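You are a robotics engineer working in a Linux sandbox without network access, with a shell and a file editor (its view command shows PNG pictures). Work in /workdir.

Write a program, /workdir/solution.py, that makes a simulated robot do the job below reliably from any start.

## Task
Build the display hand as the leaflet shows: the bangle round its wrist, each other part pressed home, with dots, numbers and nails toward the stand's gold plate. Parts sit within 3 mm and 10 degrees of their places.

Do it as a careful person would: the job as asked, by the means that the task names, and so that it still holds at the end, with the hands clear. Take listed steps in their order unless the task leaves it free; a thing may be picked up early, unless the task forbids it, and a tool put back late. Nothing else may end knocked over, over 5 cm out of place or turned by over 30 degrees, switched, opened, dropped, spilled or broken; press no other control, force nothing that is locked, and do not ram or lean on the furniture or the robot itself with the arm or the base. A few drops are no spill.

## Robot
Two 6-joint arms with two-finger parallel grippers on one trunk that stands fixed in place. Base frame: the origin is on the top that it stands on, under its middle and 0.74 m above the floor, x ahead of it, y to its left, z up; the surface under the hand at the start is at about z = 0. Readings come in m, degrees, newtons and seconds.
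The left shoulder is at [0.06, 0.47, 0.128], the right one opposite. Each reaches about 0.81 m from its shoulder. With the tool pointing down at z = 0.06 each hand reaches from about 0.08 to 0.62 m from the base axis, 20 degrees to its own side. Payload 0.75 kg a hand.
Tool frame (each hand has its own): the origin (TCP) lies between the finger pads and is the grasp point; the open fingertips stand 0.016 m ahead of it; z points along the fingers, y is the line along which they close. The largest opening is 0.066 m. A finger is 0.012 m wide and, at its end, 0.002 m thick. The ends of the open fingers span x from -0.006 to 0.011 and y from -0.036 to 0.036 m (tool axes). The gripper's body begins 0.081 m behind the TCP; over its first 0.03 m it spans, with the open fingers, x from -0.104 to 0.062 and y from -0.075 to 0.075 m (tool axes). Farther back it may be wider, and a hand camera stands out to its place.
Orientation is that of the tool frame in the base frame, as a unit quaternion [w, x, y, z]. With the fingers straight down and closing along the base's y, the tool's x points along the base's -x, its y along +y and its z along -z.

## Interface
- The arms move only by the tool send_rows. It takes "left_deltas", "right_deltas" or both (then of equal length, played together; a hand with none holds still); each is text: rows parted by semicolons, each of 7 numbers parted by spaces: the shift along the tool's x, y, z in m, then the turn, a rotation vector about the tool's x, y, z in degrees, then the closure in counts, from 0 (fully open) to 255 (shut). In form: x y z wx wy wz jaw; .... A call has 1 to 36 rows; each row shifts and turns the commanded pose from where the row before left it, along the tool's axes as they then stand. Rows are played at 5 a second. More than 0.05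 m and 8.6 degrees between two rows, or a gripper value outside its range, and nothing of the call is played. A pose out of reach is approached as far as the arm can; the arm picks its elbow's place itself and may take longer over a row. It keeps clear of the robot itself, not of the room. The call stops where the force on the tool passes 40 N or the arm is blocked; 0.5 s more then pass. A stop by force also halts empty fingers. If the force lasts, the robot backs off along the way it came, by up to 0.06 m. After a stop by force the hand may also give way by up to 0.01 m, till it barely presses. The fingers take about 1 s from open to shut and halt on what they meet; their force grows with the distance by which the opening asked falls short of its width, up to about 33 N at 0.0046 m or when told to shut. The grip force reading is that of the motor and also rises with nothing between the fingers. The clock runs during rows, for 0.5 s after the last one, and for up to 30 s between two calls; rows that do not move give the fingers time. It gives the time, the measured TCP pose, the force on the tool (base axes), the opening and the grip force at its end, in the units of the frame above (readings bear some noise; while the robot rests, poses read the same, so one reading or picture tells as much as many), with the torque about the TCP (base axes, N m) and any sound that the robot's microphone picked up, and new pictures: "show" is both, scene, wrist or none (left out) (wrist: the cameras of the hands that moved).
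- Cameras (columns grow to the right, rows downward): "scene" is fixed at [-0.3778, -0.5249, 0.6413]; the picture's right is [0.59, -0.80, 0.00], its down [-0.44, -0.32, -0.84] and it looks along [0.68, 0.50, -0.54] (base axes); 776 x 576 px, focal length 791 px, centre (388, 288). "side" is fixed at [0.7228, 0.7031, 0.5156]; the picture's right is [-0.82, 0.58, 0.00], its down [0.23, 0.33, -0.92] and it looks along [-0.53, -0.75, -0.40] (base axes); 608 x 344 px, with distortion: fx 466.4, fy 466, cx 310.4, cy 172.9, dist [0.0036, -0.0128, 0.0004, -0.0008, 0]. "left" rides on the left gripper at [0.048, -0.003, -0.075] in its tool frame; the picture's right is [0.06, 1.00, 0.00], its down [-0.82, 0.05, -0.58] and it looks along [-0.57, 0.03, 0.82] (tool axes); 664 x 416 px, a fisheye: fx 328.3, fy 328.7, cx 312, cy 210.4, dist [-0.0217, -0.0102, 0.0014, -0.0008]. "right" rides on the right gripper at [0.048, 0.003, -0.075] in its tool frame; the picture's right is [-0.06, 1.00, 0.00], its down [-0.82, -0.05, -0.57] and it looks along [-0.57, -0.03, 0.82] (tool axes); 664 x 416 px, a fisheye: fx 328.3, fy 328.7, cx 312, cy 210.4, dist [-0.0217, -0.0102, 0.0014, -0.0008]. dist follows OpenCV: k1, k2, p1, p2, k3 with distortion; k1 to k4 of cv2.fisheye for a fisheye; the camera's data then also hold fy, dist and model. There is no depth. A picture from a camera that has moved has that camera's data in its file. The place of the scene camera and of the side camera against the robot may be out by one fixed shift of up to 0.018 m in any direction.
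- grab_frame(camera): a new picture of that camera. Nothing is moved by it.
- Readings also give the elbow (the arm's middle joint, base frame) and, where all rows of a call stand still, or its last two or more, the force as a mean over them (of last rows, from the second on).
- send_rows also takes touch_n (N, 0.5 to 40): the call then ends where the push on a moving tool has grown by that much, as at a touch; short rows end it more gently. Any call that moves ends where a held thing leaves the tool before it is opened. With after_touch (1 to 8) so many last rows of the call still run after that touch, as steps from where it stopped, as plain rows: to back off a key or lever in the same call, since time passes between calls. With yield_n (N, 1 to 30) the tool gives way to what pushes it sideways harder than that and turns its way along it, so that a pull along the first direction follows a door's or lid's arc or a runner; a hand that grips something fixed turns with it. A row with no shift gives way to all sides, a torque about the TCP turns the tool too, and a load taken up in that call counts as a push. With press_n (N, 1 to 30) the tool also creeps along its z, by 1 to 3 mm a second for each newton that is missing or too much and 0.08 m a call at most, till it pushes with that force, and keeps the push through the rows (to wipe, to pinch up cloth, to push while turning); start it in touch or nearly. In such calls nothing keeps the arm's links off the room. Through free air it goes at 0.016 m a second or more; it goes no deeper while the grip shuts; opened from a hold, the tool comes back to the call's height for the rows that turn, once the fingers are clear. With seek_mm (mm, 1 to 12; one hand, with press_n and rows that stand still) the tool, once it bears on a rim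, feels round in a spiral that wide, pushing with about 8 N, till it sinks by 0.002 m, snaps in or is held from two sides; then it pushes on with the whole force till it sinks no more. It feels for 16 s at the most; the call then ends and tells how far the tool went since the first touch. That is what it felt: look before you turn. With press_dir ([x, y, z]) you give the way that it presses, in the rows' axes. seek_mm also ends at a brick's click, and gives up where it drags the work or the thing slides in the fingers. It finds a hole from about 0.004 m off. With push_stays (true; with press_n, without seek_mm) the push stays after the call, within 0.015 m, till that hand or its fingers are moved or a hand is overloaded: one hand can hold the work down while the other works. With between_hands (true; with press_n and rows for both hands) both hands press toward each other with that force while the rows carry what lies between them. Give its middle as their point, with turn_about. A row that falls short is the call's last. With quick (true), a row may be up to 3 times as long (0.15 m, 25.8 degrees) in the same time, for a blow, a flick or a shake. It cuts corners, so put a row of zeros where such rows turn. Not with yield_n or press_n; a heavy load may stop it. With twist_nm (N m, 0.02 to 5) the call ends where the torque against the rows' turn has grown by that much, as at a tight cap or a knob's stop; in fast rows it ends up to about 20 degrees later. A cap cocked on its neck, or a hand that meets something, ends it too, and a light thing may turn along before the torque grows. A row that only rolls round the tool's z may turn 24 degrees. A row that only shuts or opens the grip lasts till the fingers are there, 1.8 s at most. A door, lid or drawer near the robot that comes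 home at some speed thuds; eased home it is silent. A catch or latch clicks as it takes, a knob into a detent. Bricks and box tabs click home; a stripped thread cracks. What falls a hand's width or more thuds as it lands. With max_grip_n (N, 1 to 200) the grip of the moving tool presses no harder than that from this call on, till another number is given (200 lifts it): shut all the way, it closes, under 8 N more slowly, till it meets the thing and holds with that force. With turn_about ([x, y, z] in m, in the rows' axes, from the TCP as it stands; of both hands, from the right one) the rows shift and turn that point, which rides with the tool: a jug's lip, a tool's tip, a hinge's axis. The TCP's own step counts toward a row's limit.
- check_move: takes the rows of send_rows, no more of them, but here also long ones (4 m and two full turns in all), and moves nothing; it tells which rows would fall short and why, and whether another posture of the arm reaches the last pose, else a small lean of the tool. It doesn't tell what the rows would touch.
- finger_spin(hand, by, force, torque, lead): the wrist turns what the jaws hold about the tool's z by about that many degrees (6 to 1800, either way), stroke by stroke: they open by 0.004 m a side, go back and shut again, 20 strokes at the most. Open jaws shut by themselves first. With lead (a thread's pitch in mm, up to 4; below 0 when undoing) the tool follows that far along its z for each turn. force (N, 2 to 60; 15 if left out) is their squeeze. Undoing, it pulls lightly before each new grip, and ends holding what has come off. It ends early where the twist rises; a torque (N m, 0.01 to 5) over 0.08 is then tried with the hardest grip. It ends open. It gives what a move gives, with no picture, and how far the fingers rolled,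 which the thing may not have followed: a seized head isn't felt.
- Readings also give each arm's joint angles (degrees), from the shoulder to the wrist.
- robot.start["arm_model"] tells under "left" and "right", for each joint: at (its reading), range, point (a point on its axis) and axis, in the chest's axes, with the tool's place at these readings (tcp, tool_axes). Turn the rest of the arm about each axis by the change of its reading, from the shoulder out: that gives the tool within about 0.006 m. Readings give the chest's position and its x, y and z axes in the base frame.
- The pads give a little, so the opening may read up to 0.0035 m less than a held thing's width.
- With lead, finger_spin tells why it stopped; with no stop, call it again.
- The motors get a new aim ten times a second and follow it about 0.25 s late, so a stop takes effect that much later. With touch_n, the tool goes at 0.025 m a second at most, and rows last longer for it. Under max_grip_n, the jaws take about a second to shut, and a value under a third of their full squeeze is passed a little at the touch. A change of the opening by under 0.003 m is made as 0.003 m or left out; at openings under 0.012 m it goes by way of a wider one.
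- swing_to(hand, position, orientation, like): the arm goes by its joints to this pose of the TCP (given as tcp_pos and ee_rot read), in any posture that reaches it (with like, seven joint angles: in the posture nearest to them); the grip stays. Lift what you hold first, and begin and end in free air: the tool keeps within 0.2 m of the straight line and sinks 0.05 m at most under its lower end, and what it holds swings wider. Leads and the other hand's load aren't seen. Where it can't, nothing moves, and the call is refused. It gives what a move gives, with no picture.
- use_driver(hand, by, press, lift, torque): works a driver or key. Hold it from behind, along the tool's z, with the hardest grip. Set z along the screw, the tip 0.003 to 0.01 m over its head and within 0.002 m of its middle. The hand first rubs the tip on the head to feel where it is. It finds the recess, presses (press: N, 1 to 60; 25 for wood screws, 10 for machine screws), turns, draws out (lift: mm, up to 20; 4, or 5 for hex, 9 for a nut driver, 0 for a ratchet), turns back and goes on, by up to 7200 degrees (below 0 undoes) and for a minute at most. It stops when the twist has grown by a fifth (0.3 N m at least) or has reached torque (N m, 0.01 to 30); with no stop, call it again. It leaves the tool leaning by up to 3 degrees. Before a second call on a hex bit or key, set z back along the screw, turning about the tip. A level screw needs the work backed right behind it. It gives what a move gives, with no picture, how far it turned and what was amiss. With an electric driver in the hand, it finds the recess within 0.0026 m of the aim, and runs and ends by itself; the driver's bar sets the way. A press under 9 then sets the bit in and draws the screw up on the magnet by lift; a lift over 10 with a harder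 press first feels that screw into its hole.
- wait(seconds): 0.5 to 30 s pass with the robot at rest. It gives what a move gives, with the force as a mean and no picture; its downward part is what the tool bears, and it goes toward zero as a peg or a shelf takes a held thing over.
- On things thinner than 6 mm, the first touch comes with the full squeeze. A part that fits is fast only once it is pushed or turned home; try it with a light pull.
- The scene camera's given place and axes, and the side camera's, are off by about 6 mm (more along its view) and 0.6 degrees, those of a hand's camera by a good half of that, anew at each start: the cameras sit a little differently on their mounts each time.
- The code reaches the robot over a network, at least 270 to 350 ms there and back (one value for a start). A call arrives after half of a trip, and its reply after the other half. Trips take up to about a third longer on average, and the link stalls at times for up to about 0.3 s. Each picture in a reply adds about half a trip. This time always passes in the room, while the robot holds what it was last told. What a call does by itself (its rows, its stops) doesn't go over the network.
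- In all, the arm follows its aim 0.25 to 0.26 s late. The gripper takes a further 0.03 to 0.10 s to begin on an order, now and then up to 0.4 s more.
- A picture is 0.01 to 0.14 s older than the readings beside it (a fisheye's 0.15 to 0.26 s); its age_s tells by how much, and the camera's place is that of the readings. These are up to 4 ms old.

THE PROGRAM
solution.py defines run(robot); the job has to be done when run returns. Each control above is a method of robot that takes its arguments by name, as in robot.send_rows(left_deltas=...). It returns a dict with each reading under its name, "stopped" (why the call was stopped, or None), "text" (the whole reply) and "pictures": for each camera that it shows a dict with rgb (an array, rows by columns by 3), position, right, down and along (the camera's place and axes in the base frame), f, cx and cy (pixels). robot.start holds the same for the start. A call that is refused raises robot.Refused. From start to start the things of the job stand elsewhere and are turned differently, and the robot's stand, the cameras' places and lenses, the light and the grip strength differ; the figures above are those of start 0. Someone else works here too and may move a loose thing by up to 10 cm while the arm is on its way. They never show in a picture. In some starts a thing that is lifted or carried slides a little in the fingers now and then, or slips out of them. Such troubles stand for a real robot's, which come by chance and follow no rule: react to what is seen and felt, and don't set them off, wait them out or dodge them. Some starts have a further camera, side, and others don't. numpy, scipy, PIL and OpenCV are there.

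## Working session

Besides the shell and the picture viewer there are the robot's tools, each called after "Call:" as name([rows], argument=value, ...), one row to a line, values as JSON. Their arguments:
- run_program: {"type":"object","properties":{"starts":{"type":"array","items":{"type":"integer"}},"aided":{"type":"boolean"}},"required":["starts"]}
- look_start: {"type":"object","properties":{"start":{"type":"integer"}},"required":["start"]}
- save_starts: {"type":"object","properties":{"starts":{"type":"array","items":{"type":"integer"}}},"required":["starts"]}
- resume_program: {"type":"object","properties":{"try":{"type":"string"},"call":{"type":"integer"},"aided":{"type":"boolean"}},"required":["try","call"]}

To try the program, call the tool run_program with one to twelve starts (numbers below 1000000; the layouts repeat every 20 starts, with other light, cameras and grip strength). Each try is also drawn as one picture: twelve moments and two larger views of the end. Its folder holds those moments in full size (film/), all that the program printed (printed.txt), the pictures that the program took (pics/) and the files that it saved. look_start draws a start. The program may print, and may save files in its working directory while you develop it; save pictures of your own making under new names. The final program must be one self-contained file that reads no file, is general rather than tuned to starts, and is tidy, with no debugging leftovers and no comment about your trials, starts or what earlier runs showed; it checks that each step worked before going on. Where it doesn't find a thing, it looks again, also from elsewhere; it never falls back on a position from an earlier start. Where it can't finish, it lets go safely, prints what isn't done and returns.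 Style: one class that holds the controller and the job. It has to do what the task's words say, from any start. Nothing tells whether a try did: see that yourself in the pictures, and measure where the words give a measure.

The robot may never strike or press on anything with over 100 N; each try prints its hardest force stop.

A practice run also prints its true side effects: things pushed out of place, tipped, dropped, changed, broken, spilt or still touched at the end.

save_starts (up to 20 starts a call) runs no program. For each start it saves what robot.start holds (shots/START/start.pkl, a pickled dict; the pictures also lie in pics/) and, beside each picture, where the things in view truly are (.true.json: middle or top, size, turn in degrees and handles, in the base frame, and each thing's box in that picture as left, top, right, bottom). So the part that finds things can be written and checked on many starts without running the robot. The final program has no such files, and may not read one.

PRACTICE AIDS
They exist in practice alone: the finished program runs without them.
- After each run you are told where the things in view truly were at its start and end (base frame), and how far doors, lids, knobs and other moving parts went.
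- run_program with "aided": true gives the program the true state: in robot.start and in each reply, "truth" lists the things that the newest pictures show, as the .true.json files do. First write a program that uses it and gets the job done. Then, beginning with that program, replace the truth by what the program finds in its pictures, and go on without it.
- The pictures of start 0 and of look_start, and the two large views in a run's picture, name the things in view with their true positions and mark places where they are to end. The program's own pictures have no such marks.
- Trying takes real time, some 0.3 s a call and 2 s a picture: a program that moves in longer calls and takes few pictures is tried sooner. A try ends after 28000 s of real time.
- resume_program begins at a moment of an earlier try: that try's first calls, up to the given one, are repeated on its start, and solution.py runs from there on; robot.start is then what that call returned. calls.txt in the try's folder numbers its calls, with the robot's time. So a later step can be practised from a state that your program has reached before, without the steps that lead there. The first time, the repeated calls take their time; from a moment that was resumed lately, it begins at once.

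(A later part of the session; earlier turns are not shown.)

```bash
cd /workdir && ls && cat make.sh && wc -l src/*.py && cat solution.py && cat dbg.py
```

```text
__pycache__
ba.py
ba1.py
ba2.py
cm.py
collect.py
crop.py
dbg.py
dbg017.py
dev.py
e1.py
e10.py
e11.py
e2.py
e3.py
e4.py
e5.py
e6.py
e7.py
e8.py
e9.py
ed.py
exp1.py
fake.py
fk.sh
fk2.py
ins.py
jaw.py
jl.py
kin.py
lk.py
make.sh
mdl0.py
mdl1.py
mont.py
notes.py
nt.sh
om.py
p008.pkl
pics
pk.py
prog.py
prog007.py
prog014.py
prog015.py
prog016.py
prog017.py
prog018.py
rect.py
replay.py
rp.py
runs
shots
sm.py
snap.py
solution.py
src
src_old
start0
t1.py
t10.py
t11.py
t12.py
t13.py
t14.py
t15.py
t16.py
t17.py
t18.py
t19.py
t2.py
t20.py
t21.py
t22.py
t23.py
t24.py
t25.py
t26.py
t27.py
t28.py
t29.py
t3.py
t30.py
t31.py
t32.py
t33.py
t34.py
t35.py
t36.py
t37.py
t38.py
t39.py
t4.py
t40.py
t41.py
t5.py
t50.py
t51.py
t52.py
t6.py
t7.py
t8.py
t9.py
tl.py
tr.py
unwrap.py
v
vis.py
x1.py
x1.sh
cd /workdir && cat src/*.py > prog.py
  194 src/a_geom.py
  254 src/b_models.py
  249 src/c_vision.py
   25 src/d_misc.py
  579 src/e_core.py
  186 src/f_find.py
   98 src/f_iplan.py
  242 src/f_job.py
   74 src/g_main.py
 1901 total
import sys; sys.path.insert(0,'/workdir')
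from x1 import *
def run(robot): dev_run(robot,X)
from prog import *
import prog
TN={'hand stand':'stand','jade bangle':'bangle','wrist piece':'wrist','palm piece':'palm','thumb piece':'thumb','index finger piece':'index','middle finger piece':'middle','ring finger piece':'ring','little finger piece':'little','red nail tip':'thumb nail','pink nail tip':'index nail','gold nail tip':'middle nail','purple nail tip':'ring nail','teal nail tip':'little nail'}
def truth_pose(t):
    n=TN[t['name']]; off=(0,0.95,0) if n=='stand' else (11.5,0,0) if n=='palm' else (0,0.64,0) if 'nail' in n else (0,0,11) if n in DIGITS else (0,0,0)
    return upright(*t['centre'][:2],t['foot_top_z'][0],t['yaw']*DEG)@frame(np.array(off)*MM)
def overlay(v,rgb,fits,k=2):
    im=cv2.resize(rgb[:,:,::-1],None,fx=k,fy=k,interpolation=cv2.INTER_CUBIC)
    cs,_=cv2.findContours(v.hidden,cv2.RETR_LIST,cv2.CHAIN_APPROX_NONE)
    cv2.polylines(im,[c*k for c in cs],True,(0,160,160),1)
    for shape,prior,f,others in fits:
        if f is None: continue
        for pose,col in((prior,(0,0,255)),(f.pose,(255,80,0) if f.quality>0.5 else (255,0,255))):
            e=outline(v,shape,pose,others,4.)
            for u in project(v,apply(pose,e.points)) if len(e.cue) else []:
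                cv2.circle(im,tuple(np.round(((u+.5)*k-.5)*16).astype(int)),8 if k==1 else 12,col,-1,cv2.LINE_AA,4)
    return im
import pickle,time,traceback,os,sys
np.set_printoptions(precision=1,suppress=True,linewidth=200)
class Tap:
    def __init__(s,robot): s.robot=robot; s.start=robot.start; s.Refused=robot.Refused; s.log=[('start',{},robot.start)]; s.T={}; s.last=robot.start; s.grab(robot.start)
    def grab(s,r):
        for t in r.get('truth',[]):
            if t['name'] in TN: s.T[TN[t['name']]]=t
        if 'time' in r: s.last=r
    def __getattr__(s,k):
        def f(**a):
            try: r=getattr(s.robot,k)(**a)
            except s.Refused as e: s.log.append((k,a,{'refused':str(e)})); raise
            s.log.append((k,a,r)); s.grab(r); return r
        return f
class Dbg(Builder):
    def __init__(s,robot,save=True,out=sys.stdout):
        s.lags=[]; s.shot=None; s.save=save; s.out=out; super().__init__(Tap(robot))
    def note(s,*a):
        s.flush(); print('[%d %.0f]'%(len(s.robot.log)-1,s.robot.last['time']),*a,file=s.out,flush=True)
    def dbg_text(s):
        t=s.robot.last['text'].split('\n'); return [l for l in t if not l.startswith(('time','left','right','chest','stops so far'))] or ''
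    def dbg_view(s,view,picture):
        s.flush(); s.draw(); s.shot=(len(s.robot.log)-1,view,picture['rgb'],[],[])
    def dbg_fit(s,view,name,fit):
        if fit is None or s.shot is None: return
        pose=s.pose(name,view.camera); s.shot[3].append((s.parts[name].shape,pose,fit,s.in_the_way(view,name)))
        s.shot[4].append('%s %.2f/%d/%.1f'%(name[:3]+'N'*('nail' in name),fit.quality,fit.count,np.linalg.norm(step_to(pose,fit.pose)[:3])/MM))
    def flush(s):
        if s.shot and s.shot[4]: print('[%d] look'%s.shot[0],' '.join(s.shot[4]),file=s.out,flush=True); s.shot[4].clear()
    def draw(s):
        if s.shot and s.save: n,view,rgb,fits,txt=s.shot; cv2.imwrite('o%03d.jpg'%n,overlay(view,rgb,fits))
    def dbg_truth(s,name,grab=True):
        if 'truth' not in s.robot.start or not name or name=='bangle': return
        if grab: s.robot.grab_frame(camera=s.arm.hand)
        T=s.robot.T; h=s.parts[name].host; e=step_to(s.seat(name),s.pose(name))/U
        if name in T and h in T:
            t=step_to(truth_pose(T[h])@s.parts[name].seat,truth_pose(T[name]))/U
            s.note('  TRUTH est',e,'true',t[[0,1,2,5]],'tilt',T[name].get('tilt'),T[h].get('tilt'),'estyaw-true %.1f %.1f'%tuple(wrapped(yaw_of(s.pose(n))-T[n]['yaw']*DEG)/DEG for n in(name,h)))
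    def check_hold(s):
        r=Builder.check_hold(s); s.note('  held',step_to(s.held0,s.nodes[s.load].pose)/U,'' if r else 'ASKEW'); s.dbg_truth(s.load,False); return r
    def dbg_lag(s,run):
        a=s.arm; s.lags.append((a.hand,a.joints/DEG,run/DEG,(a.asked-a.joints)/DEG,a.rising/DEG,a.falling/DEG,s.load))
    def take(s,name,grasp):
        Builder.take(s,name,grasp); s.held0=s.nodes[name].pose.copy()
    def aid(s):
        for n in s.parts:
            if n in s.robot.T and n not in s.found: s.place(n,None,truth_pose(s.robot.T[n]),doubt(2,2,0.3,0.15,0.15,0.7)); s.found.add(n)
        s.stake_out()
def dev_run(robot,cls=Dbg):
    b=cls(robot,out=open('notes.txt','w'))
    b.note(os.getcwd())
    try: b.build()
    except Exception: b.flush(); traceback.print_exc(file=sys.stdout)
    finally: b.flush(); b.draw(); pickle.dump(b.lags,open('lags.pkl','wb')); pickle.dump(b.robot.log,open('log.pkl','wb'))
```

```bash
cd /workdir && cat src/a_geom.py src/b_models.py
```

```text
"""Builds the display hand: wrist, bangle and palm with the left arm, fingers and nails with the right.

The outlines of the parts and of the jaws are matched in the hand cameras' pictures. One Kalman
filter holds where every part is and how each arm's readings differ from where it truly stands.
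"""
from functools import lru_cache, partial
from itertools import combinations, compress, islice, product, takewhile
from types import SimpleNamespace as Record

import cv2
import numpy as np
from scipy.ndimage import gaussian_filter1d, uniform_filter1d
from scipy.optimize import linear_sum_assignment
from scipy.spatial import ConvexHull
from scipy.spatial.distance import cdist
from scipy.spatial.transform import Rotation

MM = 0.001
DEG = np.pi / 180


# ---------------------------------------------------------------- rigid motions

def frame(shift=(0, 0, 0), turn=(0, 0, 0)):
    pose = np.eye(4)
    pose[:3, :3] = cv2.Rodrigues(np.array(turn, float))[0]
    pose[:3, 3] = shift
    return pose


def from_axes(axes, position):
    return frame(position, Rotation.from_matrix(np.array(axes).T).as_rotvec())


def upright(x, y, z, yaw=0.0):
    return frame((x, y, z), (0, 0, yaw))


def pointing(azimuth, tilt=0.0, roll=0.0):
    """A tool that points down, its camera looking toward the azimuth, its tip swung ahead by tilt."""
    return (frame(turn=(0, 0, azimuth)) @ frame(turn=(roll, 0, 0))
            @ frame(turn=(0, np.pi - tilt, 0)))


def inverse(pose):
    back = np.eye(4)
    back[:3, :3] = pose[:3, :3].T
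    back[:3, 3] = -pose[:3, :3].T @ pose[:3, 3]
    return back


def apply(pose, points):
    return np.asarray(points) @ pose[:3, :3].T + pose[:3, 3]


def moved(pose, step):
    """The pose after a shift and a turn along its own axes."""
    return pose @ frame(step[:3], step[3:])


def step_to(start, end):
    between = inverse(start) @ end
    return np.r_[between[:3, 3], cv2.Rodrigues(between[:3, :3])[0].ravel()]


def shifted(pose, shift):
    return frame(shift) @ pose


def apart(pose, other):
    return np.linalg.norm(pose[:3, 3] - other[:3, 3])


def adjoint(pose):
    turn, (x, y, z) = pose[:3, :3], pose[:3, 3]
    result = np.zeros((6, 6))
    result[:3, :3] = result[3:, 3:] = turn
    result[:3, 3:] = np.array([[0, -z, y], [z, 0, -x], [-y, x, 0]]) @ turn
    return result


def yaw_of(pose):
    return np.arctan2(pose[1, 0], pose[0, 0])


def wrapped(angle, period=2 * np.pi):
    return (angle + period / 2) % period - period / 2


def unit(vectors):
    return vectors / np.maximum(np.linalg.norm(vectors, axis=-1, keepdims=True), 1e-12)


def doubt(*sigmas):
    """A pose's covariance from three deviations in mm and three in degrees."""
    return np.diag(np.square(np.array(sigmas) * ([MM] * 3 + [DEG] * 3)))


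def levelled(pose, spread):
    """A doubt given along the room's axes, as one along a pose's own."""
    turn = np.kron(np.eye(2), pose[:3, :3])
    return turn.T @ spread @ turn


def stands(pose):
    return pose[2, 2] > 0.7


# ---------------------------------------------------------------- the arms

JOINTS = [0, 1, 3, 4, 5, 6]
STIFFNESS = np.array([43.0, 265.0, 227.0, 14.0, 60.0, 10.0])  # N m per radian
LAG_RISING = np.array([0.17, -0.2, 0.1, 0.27, 0.1, 0.3]) * DEG  # command less reading
LAG_FALLING = np.array([-0.17, -1.35, -0.95, -0.27, -0.3, -0.3]) * DEG
JOINT_ERROR = np.array([1.0, 0.7, 0.7, 3.0, 2.5, 3.0]) * DEG  # of the readings
OPENING = 0.066
WRIST = np.array([0.0, 0.0, -0.2])  # where its axes meet, in the tool frame


def chain_of(start, hand):
    """The arm's joint axes and its tool, seen from its shoulder."""
    model = start["arm_model"][hand]
    chest = from_axes(start["chest axes"], start["chest position"])
    points = apply(chest, np.array(model["point"])[JOINTS])
    shoulder = frame(points[1])
    return Record(
        shoulder=shoulder, points=points - points[1],
        axes=unit(np.array(model["axis"])[JOINTS] @ chest[:3, :3].T),
        rest=np.array(model["at"])[JOINTS] * DEG, limits=np.array(model["range"])[JOINTS] * DEG,
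        tool=inverse(shoulder) @ chest @ from_axes(model["tool_axes"], model["tcp"]))


def forward(chain, joints):
    """The tool's pose from the shoulder, and its steps along its own axes for each joint."""
    link = np.eye(4)
    points, axes = [], []
    for point, axis, angle in zip(chain.points, chain.axes, joints - chain.rest):
        points.append(apply(link, point))
        axes.append(link[:3, :3] @ axis)
        hinge = frame(turn=axis * angle)
        hinge[:3, 3] = point - hinge[:3, :3] @ point
        link = link @ hinge
    tool = link @ chain.tool
    rates = np.cross(axes, tool[:3, 3] - np.array(points))
    return tool, np.r_[(rates @ tool[:3, :3]).T, (np.array(axes) @ tool[:3, :3]).T]


def backward(chain, tool, seed=None):
    """Joint angles for a tool pose from the shoulder, elbow up; None if out of reach."""
    joints = seed
    if seed is None:
        wrist = apply(tool, WRIST)
        if np.linalg.norm(wrist) > np.linalg.norm(chain.points[[1, 4]] - chain.points[2], axis=1).sum() + 0.03:
            return None
        joints = np.array([chain.axes[0, 2] * np.arctan2(wrist[1], wrist[0]), 0.2, 1.4, 0, 1.4, 0])
        pose, rates = forward(chain, joints)
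        joints[5] = rates[5, 5] * step_to(pose, tool)[5]
    for _ in range(14):
        pose, rates = forward(chain, joints)
        miss = step_to(pose, tool)
        if np.abs(miss).max() < 2e-5:
            return joints if seed is not None else np.r_[joints[:5], wrapped(joints[5])]
        change = np.linalg.solve(rates.T @ rates + 1e-7 * np.eye(6), rates.T @ miss)
        joints = joints + change / max(1.0, np.abs(change).max() / 0.5)
    return None


def heft(chain, joints):
    """How each joint's lag compares with its usual one: the shoulder's grows with the arm's reach."""
    reach = np.hypot(*apply(forward(chain, joints)[0], 0.6 * WRIST)[:2])
    return np.array([1, max(reach - 0.065, 0.1) / 0.3, 1, 1, 1, 1])


def forearm_clears(chain, joints, cloud):
    tool, rates = forward(chain, joints)
    length = rates[3:, 3] * (chain.axes[3] @ (chain.points[2] - chain.points[4]))
    points = apply(chain.shoulder @ tool, WRIST + np.outer(np.linspace(0, 1, 8), length))
    return cdist(points, cloud).min() > 55 * MM


def allowed(chain, joints):
    """Away from the joints' stops, from a straight or folded elbow and from a straight wrist."""
    return (joints is not None and 24 * DEG < joints[2] < 150 * DEG and joints[4] > 15 * DEG
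            and np.all(joints > chain.limits[:, 0] + 5 * DEG)
            and np.all(joints < chain.limits[:, 1] - 5 * DEG))


def strain(joints):
    """A cost for postures that come near those limits."""
    _, _, elbow, forearm, _, roll = joints / DEG
    return (max(0, 50 - elbow) ** 2 / 150 + max(0, elbow - 130) ** 2 / 200
            + (forearm / 75) ** 2 + (roll / 220) ** 2)


# ---------------------------------------------------------------- shapes, in mm
# Every part has its origin on its seat, z up, its front toward -y and the thumb's side toward -x.

# How an edge shows, going outward: the weight of any change, then of more light, warmth and red.
CUES = np.array([[1, 0, 0, 0], [0, 1, 0, 0], [0, -1, 0, 0], [0, 0, 1, 0], [0, 0, -1, 0],
                 [0, 0, 0.7, 0.7], [0.5, 0, -0.5, -0.5]])
ANY, DARK, BRIGHT, PALE, WARM, GREEN, SKIN = range(7)
UNSEEN = -1

# A finger's length, its radii from foot to top, its nail tip's radius and its socket on the palm.
DIGITS = {
    "thumb": (30, (9.34, 8.91, 9.18, 8.47), 8.3, (-56, 0, 46)),
    "little": (34, (7.03, 6.74, 6.92, 6.41), 6.33, (31.5, 0, 84)),
    "index": (44, (7.95, 7.64, 7.96, 7.37), 7.22, (-31.5, 0, 84)),
    "ring": (50, (7.78, 7.42, 7.68, 7.06), 6.96, (10.5, 0, 84)),
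    "middle": (57, (8.29, 7.96, 8.17, 7.56), 7.35, (-10.5, 0, 84)),
}
# Colours as warmth and redness, and the colour of each finger's nail on the leaflet.
TINTS = {"black": (0.03, 0.01), "skin": (0.33, 0.05), "jade": (-0.17, -0.55), "red": (0.9, 0.85),
         "pink": (0.25, 0.58), "gold": (0.68, -0.32), "purple": (-0.15, 0.9), "teal": (-0.48, -0.52)}
POLISH = {"thumb": "red", "index": "pink", "middle": "gold", "ring": "purple", "little": "teal"}
# On which side of the table each kind of part is looked for first.
SIDES = {"stand": 0, "wrist": 1, "bangle": 1, "palm": 1, "finger": -1, "nail": -1}


def oval(z, a, b=None, power=2.0, x=0.0, y=0.0, corners=32):
    angle = np.arange(corners) * 2 * np.pi / corners
    circle = np.c_[np.cos(angle), np.sin(angle)]
    flat = np.sign(circle) * np.abs(circle) ** (2 / power) * (a, b or a) + (x, y)
    return np.c_[flat, np.full(corners, z)]


def oblong(z, a, b=None, x=0.0, y=0.0):
    flat = np.array([[1, 1], [-1, 1], [-1, -1], [1, -1]]) * (a, b or a) + (x, y)
    return np.c_[flat, np.full(4, z)]


def hull_of(points, skin=False, floor=0.0):
    planes = ConvexHull(points, qhull_options="QJ").equations
    middle = (points.min(0) + points.max(0)) / 2
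    return Record(planes=planes[np.unique(planes.round(3), axis=0, return_index=True)[1]],
                  corners=points, middle=middle, skin=skin, floor=floor,
                  radius=np.linalg.norm(points - middle, axis=1).max())


def loft(rings, cue, top=UNSEEN, foot=None, closed=False):
    """The mesh edges of a body skinned over a stack of rings; cue tells how its outline shows."""
    rings = np.array(rings, float) * MM
    size = rings.shape[1]
    ahead = np.roll(rings, -1, 1)
    faces = unit(np.cross(ahead[1:] - rings[:-1], rings[1:] - ahead[:-1]))
    lid = np.tile([0.0, 0.0, 1.0], (1, size, 1))
    bands = np.r_[faces[-1:], faces, faces[:1]] if closed else np.r_[-lid, faces, lid]
    start, end, one, other = (np.concatenate(pair).reshape(-1, 3) for pair in (
        (rings, rings[:-1]), (ahead, rings[1:]), (bands[:-1], np.roll(faces, 1, 1)),
        (bands[1:], faces)))
    outline, crease = np.full(len(start), cue), np.full(len(start), UNSEEN)
    outline[:size] = cue if foot is None else foot
    crease[(len(rings) - 1) * size:len(rings) * size] = top
    blocks = [rings[:, np.arange(k, k + 5) % size] for k in range(0, size, 4)] if closed else [rings]
    return Record(start=start, end=end, one=one, other=other, out=one + other, outline=outline,
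                  crease=crease, hulls=[hull_of(block.reshape(-1, 3), cue == SKIN) for block in blocks])


def lines(start, end, out, facing, cue):
    """Edges drawn on a face, seen from the side that it is facing."""
    count = len(start)
    facing = np.tile(np.array(facing, float), (count, 1))
    return Record(start=np.array(start) * MM, end=np.array(end) * MM, one=facing, other=facing,
                  out=np.array(out, float), outline=np.full(count, UNSEEN),
                  crease=np.full(count, cue), hulls=[])


def patch(ring, cue):
    ahead = np.roll(ring, -1, 0)
    return lines(ring, ahead, np.cross(ahead - ring, (0, 0, 1)), (0, 0, 1), cue)


def big_peg(z):
    peg = loft([oblong(z, 10.16, 6.15), oblong(z + 14.3, 10.16, 6.15), oblong(z + 16, 8.9, 5.1)],
               BRIGHT, foot=UNSEEN)
    peg.outline[12:16] = UNSEEN
    return peg


def shape_of(*pieces):
    shape = Record(**{key: np.concatenate([getattr(piece, key) for piece in pieces]) for key in
                      ("start", "end", "one", "other", "out", "outline", "crease")})
    shape.piece = np.concatenate([np.full(len(p.start), i) for i, p in enumerate(pieces)])
    shape.hulls = [(i, hull) for i, piece in enumerate(pieces) for hull in piece.hulls]
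    points = np.concatenate([shape.start + share * (shape.end - shape.start)
                             for share in (0, 0.25, 0.5, 0.75)])
    shape.cloud = points[np.unique((points / (3 * MM)).round(), axis=0, return_index=True)[1]]
    return shape


def stand_shape():
    body = [oval(z, 78.4 - inset, 56 - inset, 2.95, corners=64)
            for z, inset in ((0, 0.8), (15.4, 0), (17, 1.5), (18, 4))]
    return shape_of(loft(body, DARK), big_peg(18), patch(oblong(18.15, 22.5, 5.6, y=-46.8), WARM))


def wrist_shape():
    body = [oval(z, a, b, 2.25, corners=40)
            for z, a, b in ((0, 27.8, 20.95), (20, 25.95, 19.2), (40, 26.2, 19.1))]
    return shape_of(loft(body, SKIN, top=BRIGHT), big_peg(40))


def bangle_shape():
    rings = [oval(6 + 6.1 * np.sin(a), 33.85 + 4.37 * np.cos(a) - 2.49 * np.sin(a) ** 2, corners=40)
             for a in np.linspace(-np.pi, np.pi, 13)]
    return shape_of(loft(rings, GREEN, closed=True))


def palm_shape():
    body = [oval(z, a, b, power, corners=40) for z, a, b, power in (
        (0, 25.7, 19, 2.33), (10, 29.4, 18.8, 2.33), (22, 34.8, 17.7, 2.57), (36, 38.7, 16, 2.81),
        (50, 41.1, 14.35, 2.81), (66, 42, 12.5, 3.8), (84, 42, 10.2, 4.74))]
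    ball = [oval(z, a, b, x=x) for z, a, b, x in (
        (12, 14.2, 14.2, -27.1), (20, 16.5, 15, -35), (28, 17, 14, -43.2), (37, 13.9, 11.9, -52.1),
        (46, 10.3, 10.3, -56))]
    sockets = [patch(oblong(z - 0.4, 3.95, 3.15, x=x), DARK) for *_, (x, _, z) in DIGITS.values()]
    return shape_of(loft(body, SKIN, top=ANY), loft(ball, SKIN, top=ANY), *sockets)


def finger_shape(length, radii):
    body = [oval(length * k / 3, radius) for k, radius in enumerate(radii)]
    upper = [oblong(length + z, 3.2 - inset, 2.35 - inset) for z, inset in ((0, 0), (6.1, 0), (7.6, 0.85))]
    lower = [oblong(-10.7, 3.6, 2.8), oblong(0, 3.7, 2.9)]
    return shape_of(loft(body, SKIN, top=ANY), loft(upper, PALE, foot=UNSEEN), loft(lower, UNSEEN))


def nail_shape(radius):
    body = [oval(0, radius - 0.1)] + [oval(12.3 + 10.5 * np.sin(a), radius * np.cos(a))
                                      for a in np.linspace(0, 1.5, 7)]
    plate = [oval(z, radius * wide, 2.05 * thick, y=1.5 - radius, corners=16) for z, wide, thick in
             zip(np.linspace(8.4, 34, 5), (0.41, 0.79, 0.74, 0.58, 0.05), (0.6, 1, 1, 0.8, 0.2))]
    return shape_of(loft(body, SKIN), loft(plate, ANY))


# The gripper in its tool frame. A jaw's sections: z, then x from and to, y from and to past the opening.
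JAW = ((15.9, -2.8, 6.9, 0, 1.8), (-10, -12.3, 12.1, 2.6, 13.3), (-40, -23.3, 20, 5.7, 27),
       (-81, -30, 30, 5.7, 35))
PINCH = np.array([2.0, 0.0, 13.0]) * MM
TIPS = np.array([2.0, 0.0, 15.9]) * MM
EXTREMES = np.array([(0, 0, 16), (0, 75, -81), (0, -75, -81), (-104, 0, -95), (70, 0, -70)]) * MM


def jaw_edges(width):
    """Tip, inner and outer edge of both jaws, as the hand's camera sees them."""
    half = width / MM / 2
    start = np.array([[5, half, 15.9], [-3.4, half + 0.2, 14.2], [11.3, half + 11.5, -6.1]])
    end = np.array([[-0.8, half, 15.9], [-21.2, half + 5.1, -34.4], [7.2, half + 2.4, 14.6]])
    out = np.array([[0, -1, 0], [0, -1, 0], [1, 1, 1]])
    return shape_of(*(lines(start * flip, end * flip, out * flip, (0, 0, 0), DARK)
                      for flip in ((1, 1, 1), (1, -1, 1))))


def jaw_shadow(width, side):
    """A jaw's outline with a rim round it, for leaving it out of the picture."""
    corners = np.array([[-30, 6.6, -62], [-3.2, -0.6, 16.5], [7.6, -0.6, 16.5], [7.6, 2.2, 16.5],
                        [12.8, 14, -9.5], [14, 24, -23], [20, 90, -52], [-10, 90, -90]])
    return (corners + (0, width / MM / 2, 0)) * (1, side, 1) * MM


@lru_cache
def gripper_hulls(width):
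    half = width / MM / 2
    jaw = np.array([(x, half + y, z) for z, *span in JAW for x in span[:2] for y in span[2:]])
    boxes = [np.array(list(product(*span)), float) for span in (
        ((-104, 62), (-75, 75), (-170, -81)), ((30, 70), (-25, 25), (-90, -62)))]
    return ([hull_of(points * MM) for points in (jaw, jaw * (1, -1, 1))]
            + [hull_of(points * MM, floor=12 * MM) for points in boxes])


def mark_of(centre, size, beside, facing, cue, strength):
    """A mark that tells a part's front: points on it and on either side of it."""
    points = np.array(list(product(*[np.linspace(-1, 1, 5)] * 3))) * size + centre
    return Record(points=np.array([points, points + beside, points - beside]) * MM,
                  facing=np.array(facing), cue=cue, strength=strength)


def part_list():
    """For each part: its looks, what it goes on and where, how deep, and where it is pinched."""
    parts = {}

    def add(name, kind, shape, tint, spots, mark, floor, host=None, seat=(0, 0, 0), depth=0,
            pinches=(), width=0):
        parts[name] = Record(
            kind=kind, shape=shape, tint=np.array(TINTS[tint]), spots=np.array(spots) * MM, mark=mark,
            floor=floor * MM, host=host, seat=frame(np.array(seat) * MM), depth=depth * MM,
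            pinches=np.array(pinches) * MM, width=width * MM, side=SIDES[kind])

    add("stand", "stand", stand_shape(), "black", oval(18, 62, 32, corners=8),
        mark_of((0, -46.8, 18), (7, 3, 0), (33, 0, 0), (0, 0, 1), WARM, 0.13), 0)
    add("wrist", "wrist", wrist_shape(), "skin", oval(30, 19, 12, corners=6),
        mark_of((0, -19.6, 28), (2, 0, 2), (9, 0, 0), (0, -1, 0), WARM, 0.13), 4,
        "stand", (0, 0, 18), 16, [(0, 0, 45.5)], 12.3)
    add("bangle", "bangle", bangle_shape(), "jade", oval(6, 33.85, corners=8), None, 4,
        "stand", (0, 0, 18), 56, [(0, 33.85, 7.8), (0, -33.85, 7.8)], 8.7)
    add("palm", "palm", palm_shape(), "skin", [(0, 0, 20), (-25, 0, 60), (25, 0, 60), (-48, 0, 33)],
        None, 4, "wrist", (0, 0, 40), 16, [(0, 0, 72)], 24)
    for name, (length, radii, _, socket) in DIGITS.items():
        add(name, "finger", finger_shape(length, radii), "skin", [(0, 0, 3), (0, 0, length / 3)],
            mark_of((0, -radii[0] + 0.4, 8), (2.5, 0, 2.8), (0, 0, 6.3), (0, -1, 0), DARK, 0.07), 17,
            "palm", socket, 11, [(0, 0, length - 9), (0, 0, length - 5)], 2 * radii[3] + 0.3)
    for name, (length, _, radius, _) in DIGITS.items():
        add(name + " nail", "nail", nail_shape(radius), POLISH[name],
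            [(x, 1 - radius, z) for x in (-1.5, 1.5) for z in (22, 27)], None, 4,
            name, (0, 0, length), 8, [(0, 0, 5), (0, 0, 6.5)], 2 * radius + 0.2)
    return parts


def rests_of(part, fallen):
    """The poses in which a part may stand, or lie if it has fallen, seen from the table beneath it."""
    turns = {"stand": range(0, 360, 15), "wrist": range(0, 180, 20), "palm": range(0, 360, 15),
             "nail": range(0, 360, 45)}.get(part.kind, [90])
    heights = (2 * MM, 16 * MM, 55 * MM) if fallen and part.kind == "bangle" else [part.floor]
    rests = [upright(0, 0, height, turn * DEG) for height, turn in product(heights, turns)]
    lying = {"wrist": (23, 90, [0]), "palm": (22, 96, [0, 180]), "nail": (9.5, 90, [0, 70, -70, 180])}
    if fallen and part.kind in lying:
        height, pitch, rolls = lying[part.kind]
        rests += [upright(0, 0, height * MM, turn * DEG) @ frame(turn=(pitch * DEG, 0, 0))
                  @ upright(0, 0, 0, roll * DEG) for turn, roll in product(range(0, 360, 15), rolls)]
    return rests


def grasps_of(part, pose):
    """How the jaws may hold a part that is at a pose: how awkward that is, their pose on it, their width."""
    if not stands(pose):
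        pinch, width = (48 * MM, 20.3 * MM) if part.kind == "wrist" else (8 * MM, part.width)
        above = np.arctan2(pose[2, 1], pose[2, 0])
        for tilt in (56, 61, 80, 100, -48, -53, -80, -100):
            way = pointing(above + np.pi * (tilt > 0), tilt * DEG)
            yield abs(tilt) / 30, frame((0, 0, pinch)) @ way @ frame(-PINCH), width
        return
    azimuths = range(0, 360, 15) if part.kind in ("finger", "nail") else (0, 180)
    rolls = (0, -7, 7) if part.kind == "palm" else (0,)
    for pinch, azimuth, tilt, roll in product(part.pinches, azimuths, (0, 6, 12, 19, 26, 34), rolls):
        awkward = ((tilt - 4) / 16) ** 2 + abs(roll) / 3 + (pinch[2] - part.pinches[0, 2]) / (5 * MM)
        if part.kind == "bangle":
            roll = -20 * np.sign(pinch[1]) * np.cos(azimuth * DEG)
        way = pointing(azimuth * DEG, tilt * DEG, roll * DEG)
        yield awkward, frame(pinch) @ way @ frame(-PINCH), part.width


def leaning(part, pose, grasp):
    """A part that is held very aslant is stood down a little aslant too. It rights itself."""
    if grasp[2, 2] < -0.73 or not stands(pose):
        return pose
    lean = frame(turn=12 * DEG * unit(np.cross((0, 0, 1), grasp[:3, 2])))
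    return pose @ shifted(lean, (0, 0, -apply(lean, part.shape.cloud)[:, 2].min()))
```

```bash
cd /workdir && cat src/c_vision.py src/d_misc.py
```

```text
# ---------------------------------------------------------------- pictures

def view_of(picture):
    rgb = cv2.GaussianBlur(picture["rgb"].astype(np.float32), (0, 0), 0.7)
    red, green, blue = np.moveaxis(rgb, 2, 0)
    light = 0.3 * red + 0.5 * green + 0.2 * blue
    tones = np.dstack([light, (red - blue) / (light + 15), (red - 2 * green + blue) / (light + 15)])
    soft = cv2.GaussianBlur(tones, (0, 0), 2)
    scale = np.dstack([2 / (soft[..., 0] + 25), np.full(light.shape + (2,), 2.0)]).astype(np.float32)
    return Record(
        rgb=rgb, tones=tones, slopes=[np.gradient(soft, axis=axis) * scale for axis in (1, 0)],
        focal=np.array([picture["f"], picture["fy"]]), bend=np.array(picture["dist"][:4]),
        centre=np.array([picture["cx"], picture["cy"]]), size=np.array(light.shape[::-1]),
        hidden=np.zeros(light.shape, np.uint8))


def project(view, points):
    """Fisheye pixels of points in the camera's frame."""
    aside = np.maximum(np.hypot(points[..., 0], points[..., 1]), 1e-9)
    angle = np.arctan2(aside, points[..., 2])
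    bent = angle * np.polyval(np.r_[view.bend[::-1], 1], np.minimum(angle ** 2, 2))
    return points[..., :2] * (bent / aside)[..., None] * view.focal + view.centre


def rays_of(view, pixels):
    flat = (np.asarray(pixels, float) - view.centre) / view.focal
    angle = bent = np.maximum(np.linalg.norm(flat, axis=-1, keepdims=True), 1e-9)
    for _ in range(8):
        angle = bent / np.polyval(np.r_[view.bend[::-1], 1], angle ** 2)
    return np.concatenate([flat * np.sin(angle) / bent, np.cos(angle)], -1)


def lookup(image, pixels):
    return cv2.remap(image, np.asarray(pixels, np.float32), None, cv2.INTER_LINEAR,
                     borderMode=cv2.BORDER_REPLICATE)


def in_sight(view, pixels):
    column, row = np.moveaxis(np.clip(pixels.round().astype(int), 0, view.size - 1), -1, 0)
    return (np.all((pixels > 3) & (pixels < view.size - 4), -1) & (view.hidden[row, column] == 0)
            & (np.linalg.norm(pixels - view.centre, axis=-1) < 330))


def pierced(hull, eye, points):
    """For the rays from an eye through points: how far past each one they enter a convex body."""
    length = np.linalg.norm(points - eye, axis=1)
    rays = (points - eye) / length[:, None]
    toward = hull.middle - eye
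    past = np.full(len(points), np.inf)
    near = toward @ toward - (rays @ toward) ** 2 < (hull.radius + MM) ** 2
    if near.any():
        rate = rays[near] @ hull.planes[:, :3].T
        at = (0.4 * MM - hull.planes @ np.r_[eye, 1]) / np.where(rate == 0, 1e-9, rate)
        enter, leave = np.where(rate < 0, at, -1).max(1), np.where(rate >= 0, at, 9).min(1)
        past[near] = np.where((enter < leave) & (leave > 0), enter - length[near], np.inf)
    return past


def showing(shape, pose, others, points, piece, skin):
    """Which points of a shape are neither hidden nor, being skin, seen against more skin."""
    clear = np.ones(len(points), bool)
    for other, place in [(shape, pose)] + others:
        back = inverse(place)
        local = apply(back @ pose, points)
        for number, hull in other.hulls:
            past = pierced(hull, back[:3, 3], local)
            lost = (past < -2 * MM) | (past < 1) & skin & hull.skin
            clear &= ~lost | (other is shape) & (piece == number)
    return clear


def outline(view, shape, pose, others, gap=3.0):
    """Points along those edges of a shape that the camera sees, a gap of pixels apart."""
    sight = inverse(pose)[:3, 3] - shape.start
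    one, other = (np.sum(normal * sight, 1) >= 0 for normal in (shape.one, shape.other))
    cue = np.where(one != other, shape.outline, UNSEEN)
    cue = np.where((cue == UNSEEN) & (one | other), shape.crease, cue)
    edge = np.flatnonzero(cue != UNSEEN)
    ends = project(view, apply(pose, [shape.start[edge], shape.end[edge]]))
    length = np.minimum(np.linalg.norm(ends[1] - ends[0], axis=1), 400)
    marks = np.arange(gap / 2, length.sum(), gap)
    index = np.searchsorted(length.cumsum(), marks)
    edge, share = edge[index], (length.cumsum()[index] - marks) / length[index]
    along = shape.end[edge] - shape.start[edge]
    points = shape.end[edge] - share[:, None] * along
    keep = in_sight(view, project(view, apply(pose, points)))
    keep[keep] = showing(shape, pose, others, points[keep], shape.piece[edge[keep]],
                         cue[edge[keep]] == SKIN)
    out = shape.out[edge]
    crease = (one & other)[edge] & np.any(shape.one != shape.other, 1)[edge]
    out[crease] = shape.one[edge[crease]] * (1, 1, 0)
    return Record(points=points[keep], along=along[keep], out=out[keep], cue=cue[edge[keep]])


def drawn(view, edges, pose):
    """The edge points' pixels, their outward normals and their motion with a step of the pose."""
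    points = apply(pose, edges.points)
    pixels = project(view, points)
    rates = np.stack([project(view, points + 1e-5 * axis) - pixels for axis in pose[:3, :3].T], -1)
    rates /= 1e-5
    normals = unit(np.einsum("nij,nj->ni", rates, edges.along))[:, ::-1] * (1, -1)
    normals *= np.where(np.einsum("ni,nij,nj->n", normals, rates, edges.out) < 0, -1, 1)[:, None]
    return pixels, normals, np.concatenate([rates, np.cross(edges.points[:, None], rates)], -1)


def contrast(change, cue):
    """How well changes of tone (points by tries by 3) agree with each point's cue."""
    size = np.sqrt(np.square(change) @ np.array([1, 1, 3], np.float32))
    return CUES[cue, :1] * size + np.einsum("nmk,nk->nm", change, CUES[cue, 1:])


def nearest_edges(view, pixels, normals, cue, reach):
    """For each point: how far along its normal the likeliest edge lies, and how clear that is."""
    steps = np.arange(-reach - 3, reach + 3.1, 0.5)
    line = pixels[:, None] + normals[:, None] * steps[:, None]
    tones = sum(lookup(view.tones, line + k * normals[:, None, ::-1] * (1, -1)) for k in (-1, 0, 1)) / 3
    change = 2 * gaussian_filter1d(tones, 1.5, axis=1, order=1)
    change[..., 0] /= uniform_filter1d(tones[..., 0], 9, axis=1) + 25
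    fit = contrast(change, cue)
    before, here, after = fit[:, :-2], fit[:, 1:-1], fit[:, 2:]
    steps = steps[1:-1]
    peaks = (here >= before) & (here > after) & (here > 0) & (np.abs(steps) <= reach)
    score = np.sqrt(here * peaks) * np.exp(-0.5 * (steps / (0.8 * reach)) ** 2)
    best = np.arange(len(pixels)), score.argmax(1)
    bow = np.minimum(before + after - 2 * here, -1e-9)[best]
    offsets = steps[best[1]] + 0.5 * np.clip(0.5 * (before - after)[best] / bow, -1, 1)
    return offsets, np.clip((here[best] - 0.012) / 0.04, 0, 1) * peaks[best]


def evidence(view, drawing, cue, steps):
    """How well a drawn outline lies on edges after each of some small steps of its pose."""
    pixels, normals, rates = drawing
    spots = (pixels[:, None] + np.swapaxes(rates @ steps.T, 1, 2)).astype(np.float32)
    change = sum(lookup(slope, spots) * part[:, None, None].astype(np.float32)
                 for slope, part in zip(view.slopes, normals.T))
    return np.tanh(np.maximum(contrast(change, cue), 0) / 0.05).mean(0)


def thinned(edges, most):
    few = slice(None, None, len(edges.cue) // most + 1)
    return Record(**{key: value[few] for key, value in vars(edges).items()})


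def rough_fit(view, edges, pose, prior, spread):
    """The pose near this one whose outline lies best on edges, by a narrowing random search."""
    drawing = drawn(view, edges, pose)
    metric = np.einsum("nij,nik->jk", drawing[2], drawing[2]) / len(edges.cue)
    stiffness = np.linalg.inv(spread)
    random = np.random.default_rng(0)
    best = np.zeros((1, 6))
    for width in (60, 10, 5, 2.5):
        root = np.linalg.cholesky(np.linalg.inv(stiffness / 1.5 + metric / width ** 2))
        tries = np.r_[best, best[random.integers(len(best), size=400)]
                      + random.normal(size=(400, 6)) @ root.T]
        away = tries + step_to(prior, pose)
        cost = 0.004 * np.sum(away @ stiffness * away, 1) - evidence(view, drawing, edges.cue, tries)
        best = tries[np.argsort(cost)[:16]]
    return moved(pose, best[0])


def fine_fit(view, edges, pose, prior, spread, reaches):
    """Pulls the outline onto the edges. It may also lie a little outside or inside them all round."""
    stiffness = np.linalg.inv(spread)
    swell = 0.0
    for reach in reaches:
        pixels, normals, rates = drawn(view, edges, pose)
        offsets, clear = nearest_edges(view, pixels + swell * normals, normals, edges.cue, reach)
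        slope = np.c_[np.einsum("ni,nij->nj", normals, rates), np.ones(len(pixels))]
        offsets, step = offsets + swell, np.r_[np.zeros(6), swell]
        for scale in (reach, reach / 2, reach / 3):
            miss = offsets - slope @ step
            weight = clear / (1 + (miss / max(scale, 0.8)) ** 2) ** 2
            info, pull = (slope.T * weight) @ slope, (slope.T * weight) @ offsets
            info[6, 6] += 1 / 0.3 ** 2
            held = np.r_[stiffness @ step_to(prior, pose), 0]
            step = np.linalg.solve(info + np.pad(stiffness, (0, 1)), pull - held)
        fit = Record(
            at=pose, pose=moved(pose, step[:6]), count=len(pixels),
            info=info[:6, :6] - np.outer(info[6, :6], info[6, :6]) / info[6, 6],
            pull=pull[:6] - info[6, :6] * pull[6] / info[6, 6],
            quality=np.mean(np.minimum(2 * clear, 1) * np.exp(-0.5 * (offsets - slope @ step) ** 2)))
        pose, swell = fit.pose, step[6]
    return fit


def match(view, shape, prior, spread, others):
    """Fits a shape's pose in the camera's frame to the picture; None if too little of it shows."""
    pose = prior
    edges = outline(view, shape, pose, others, 5.0)
    if len(edges.cue) < 8:
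        return None
    rates = drawn(view, edges, pose)[2]
    if np.einsum("nij,jk,nik->n", rates, spread, rates).mean() > 3 ** 2:
        pose = rough_fit(view, thinned(edges, 80), pose, prior, spread)
    for reaches in ((5, 4), (3, 2, 2)):
        edges = outline(view, shape, pose, others)
        if len(edges.cue) < 12:
            return None
        fit = fine_fit(view, edges, pose, prior, spread, reaches)
        pose = fit.pose
    return fit


def colouring(view, part, points):
    """How like a part's own colour the picture is at points (spots by tries by 3) before the camera."""
    pixels = project(view, points)
    size = np.linalg.norm(part.tint)
    way = part.tint / size
    off = lookup(view.tones, pixels)[..., 1:] - part.tint
    cast = 0.22 if part.kind == "stand" else 0.1  # its gloss takes on the light's colour
    off = np.hypot(off @ way / (cast + 0.4 * size), off @ (way[::-1] * (1, -1)) / (cast + 0.15 * size))
    return np.mean(np.exp(-0.5 * off ** 2) * in_sight(view, pixels), 0)


def marking(view, mark, pose):
    """How plainly a mark shows: above 1 if it is there. Where it is out of sight, 0.5."""
    points = apply(pose, mark.points)
    pixels = project(view, points)
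    if not in_sight(view, pixels).all() or unit(points[0].mean(0)) @ pose[:3, :3] @ mark.facing > -0.3:
        return 0.5
    tones = lookup(view.tones, pixels)
    level = tones / (tones[0, :, 0].mean() + 25, 1, 1) @ CUES[mark.cue, 1:]
    return (np.median(level[1:], 1).min() - np.percentile(level[0], 20)) / mark.strength


def scan(view, camera, part, rests, centre, radius, count):
    """The likeliest poses of a part that is in one of its rests somewhere round a point."""
    size = np.ptp(part.shape.cloud[:, :2], axis=0).max()
    cell = 24 * MM if size < 30 * MM else 39 * MM
    shifts = np.array(list(product(*[np.linspace(-cell / 2, cell / 2, 13)] * 2, [0])))
    back, found = inverse(camera), []
    for x, y in product(np.arange(-radius, radius + cell / 2, cell), repeat=2):
        for rest in rests if np.hypot(x, y) < radius + cell else []:
            place = shifted(rest, (centre[0] + x, centre[1] + y, 0))
            colour = colouring(view, part, apply(back, apply(place, part.spots)[:, None] + shifts))
            if colour.max() < 0.3:
                continue
            edges = thinned(outline(view, part.shape, back @ place, []), 60)
            if len(edges.cue) > 10:
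                score = np.sqrt(colour) * evidence(view, drawn(view, edges, back @ place), edges.cue,
                                                   np.c_[shifts @ rest[:3, :3], 0 * shifts])
                found.append((score.max(), shifted(place, shifts[score.argmax()])))
    best = []
    for score, pose in sorted(found, key=lambda option: -option[0]):
        near = [step_to(pose, other) / ([cell / 2] * 3 + [1] * 3) for other in best if apart(pose, other) < size + cell]
        if len(best) < count and score > 0.2 and all(np.abs(step).max() > 1 for step in near) and (
                len(near) < 4 or len(rests) == 1):
            best.append(pose)
    return best
# ---------------------------------------------------------------- readings and distances

def tool_reading(reply, hand):
    turn = Rotation.from_quat(np.roll(reply[hand + "_ee_rot"], -1))
    return frame(reply[hand + "_tcp_pos"], turn.as_rotvec())


def camera_reading(picture):
    return from_axes([picture[key] for key in ("right", "down", "along")], picture["position"])


def clearance(pose, bulk, cloud):
    """The least distance of convex bodies at a pose from a cloud of points. Their height counts by
    half, as the trays' rims are not among the points."""
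    least = 0.05
    for hull, place in bulk:
        place = pose @ place
        near = cloud[np.sum((cloud - apply(place, hull.middle)) ** 2, 1) < (hull.radius + least) ** 2]
        if len(near):
            depth = apply(inverse(place), near) @ hull.planes[:, :3].T + hull.planes[:, 3]
            least = min(least, depth.max(1).min())
        least = min(least, (apply(place, hull.corners)[:, 2].min() - hull.floor) / 2)
    return least
```

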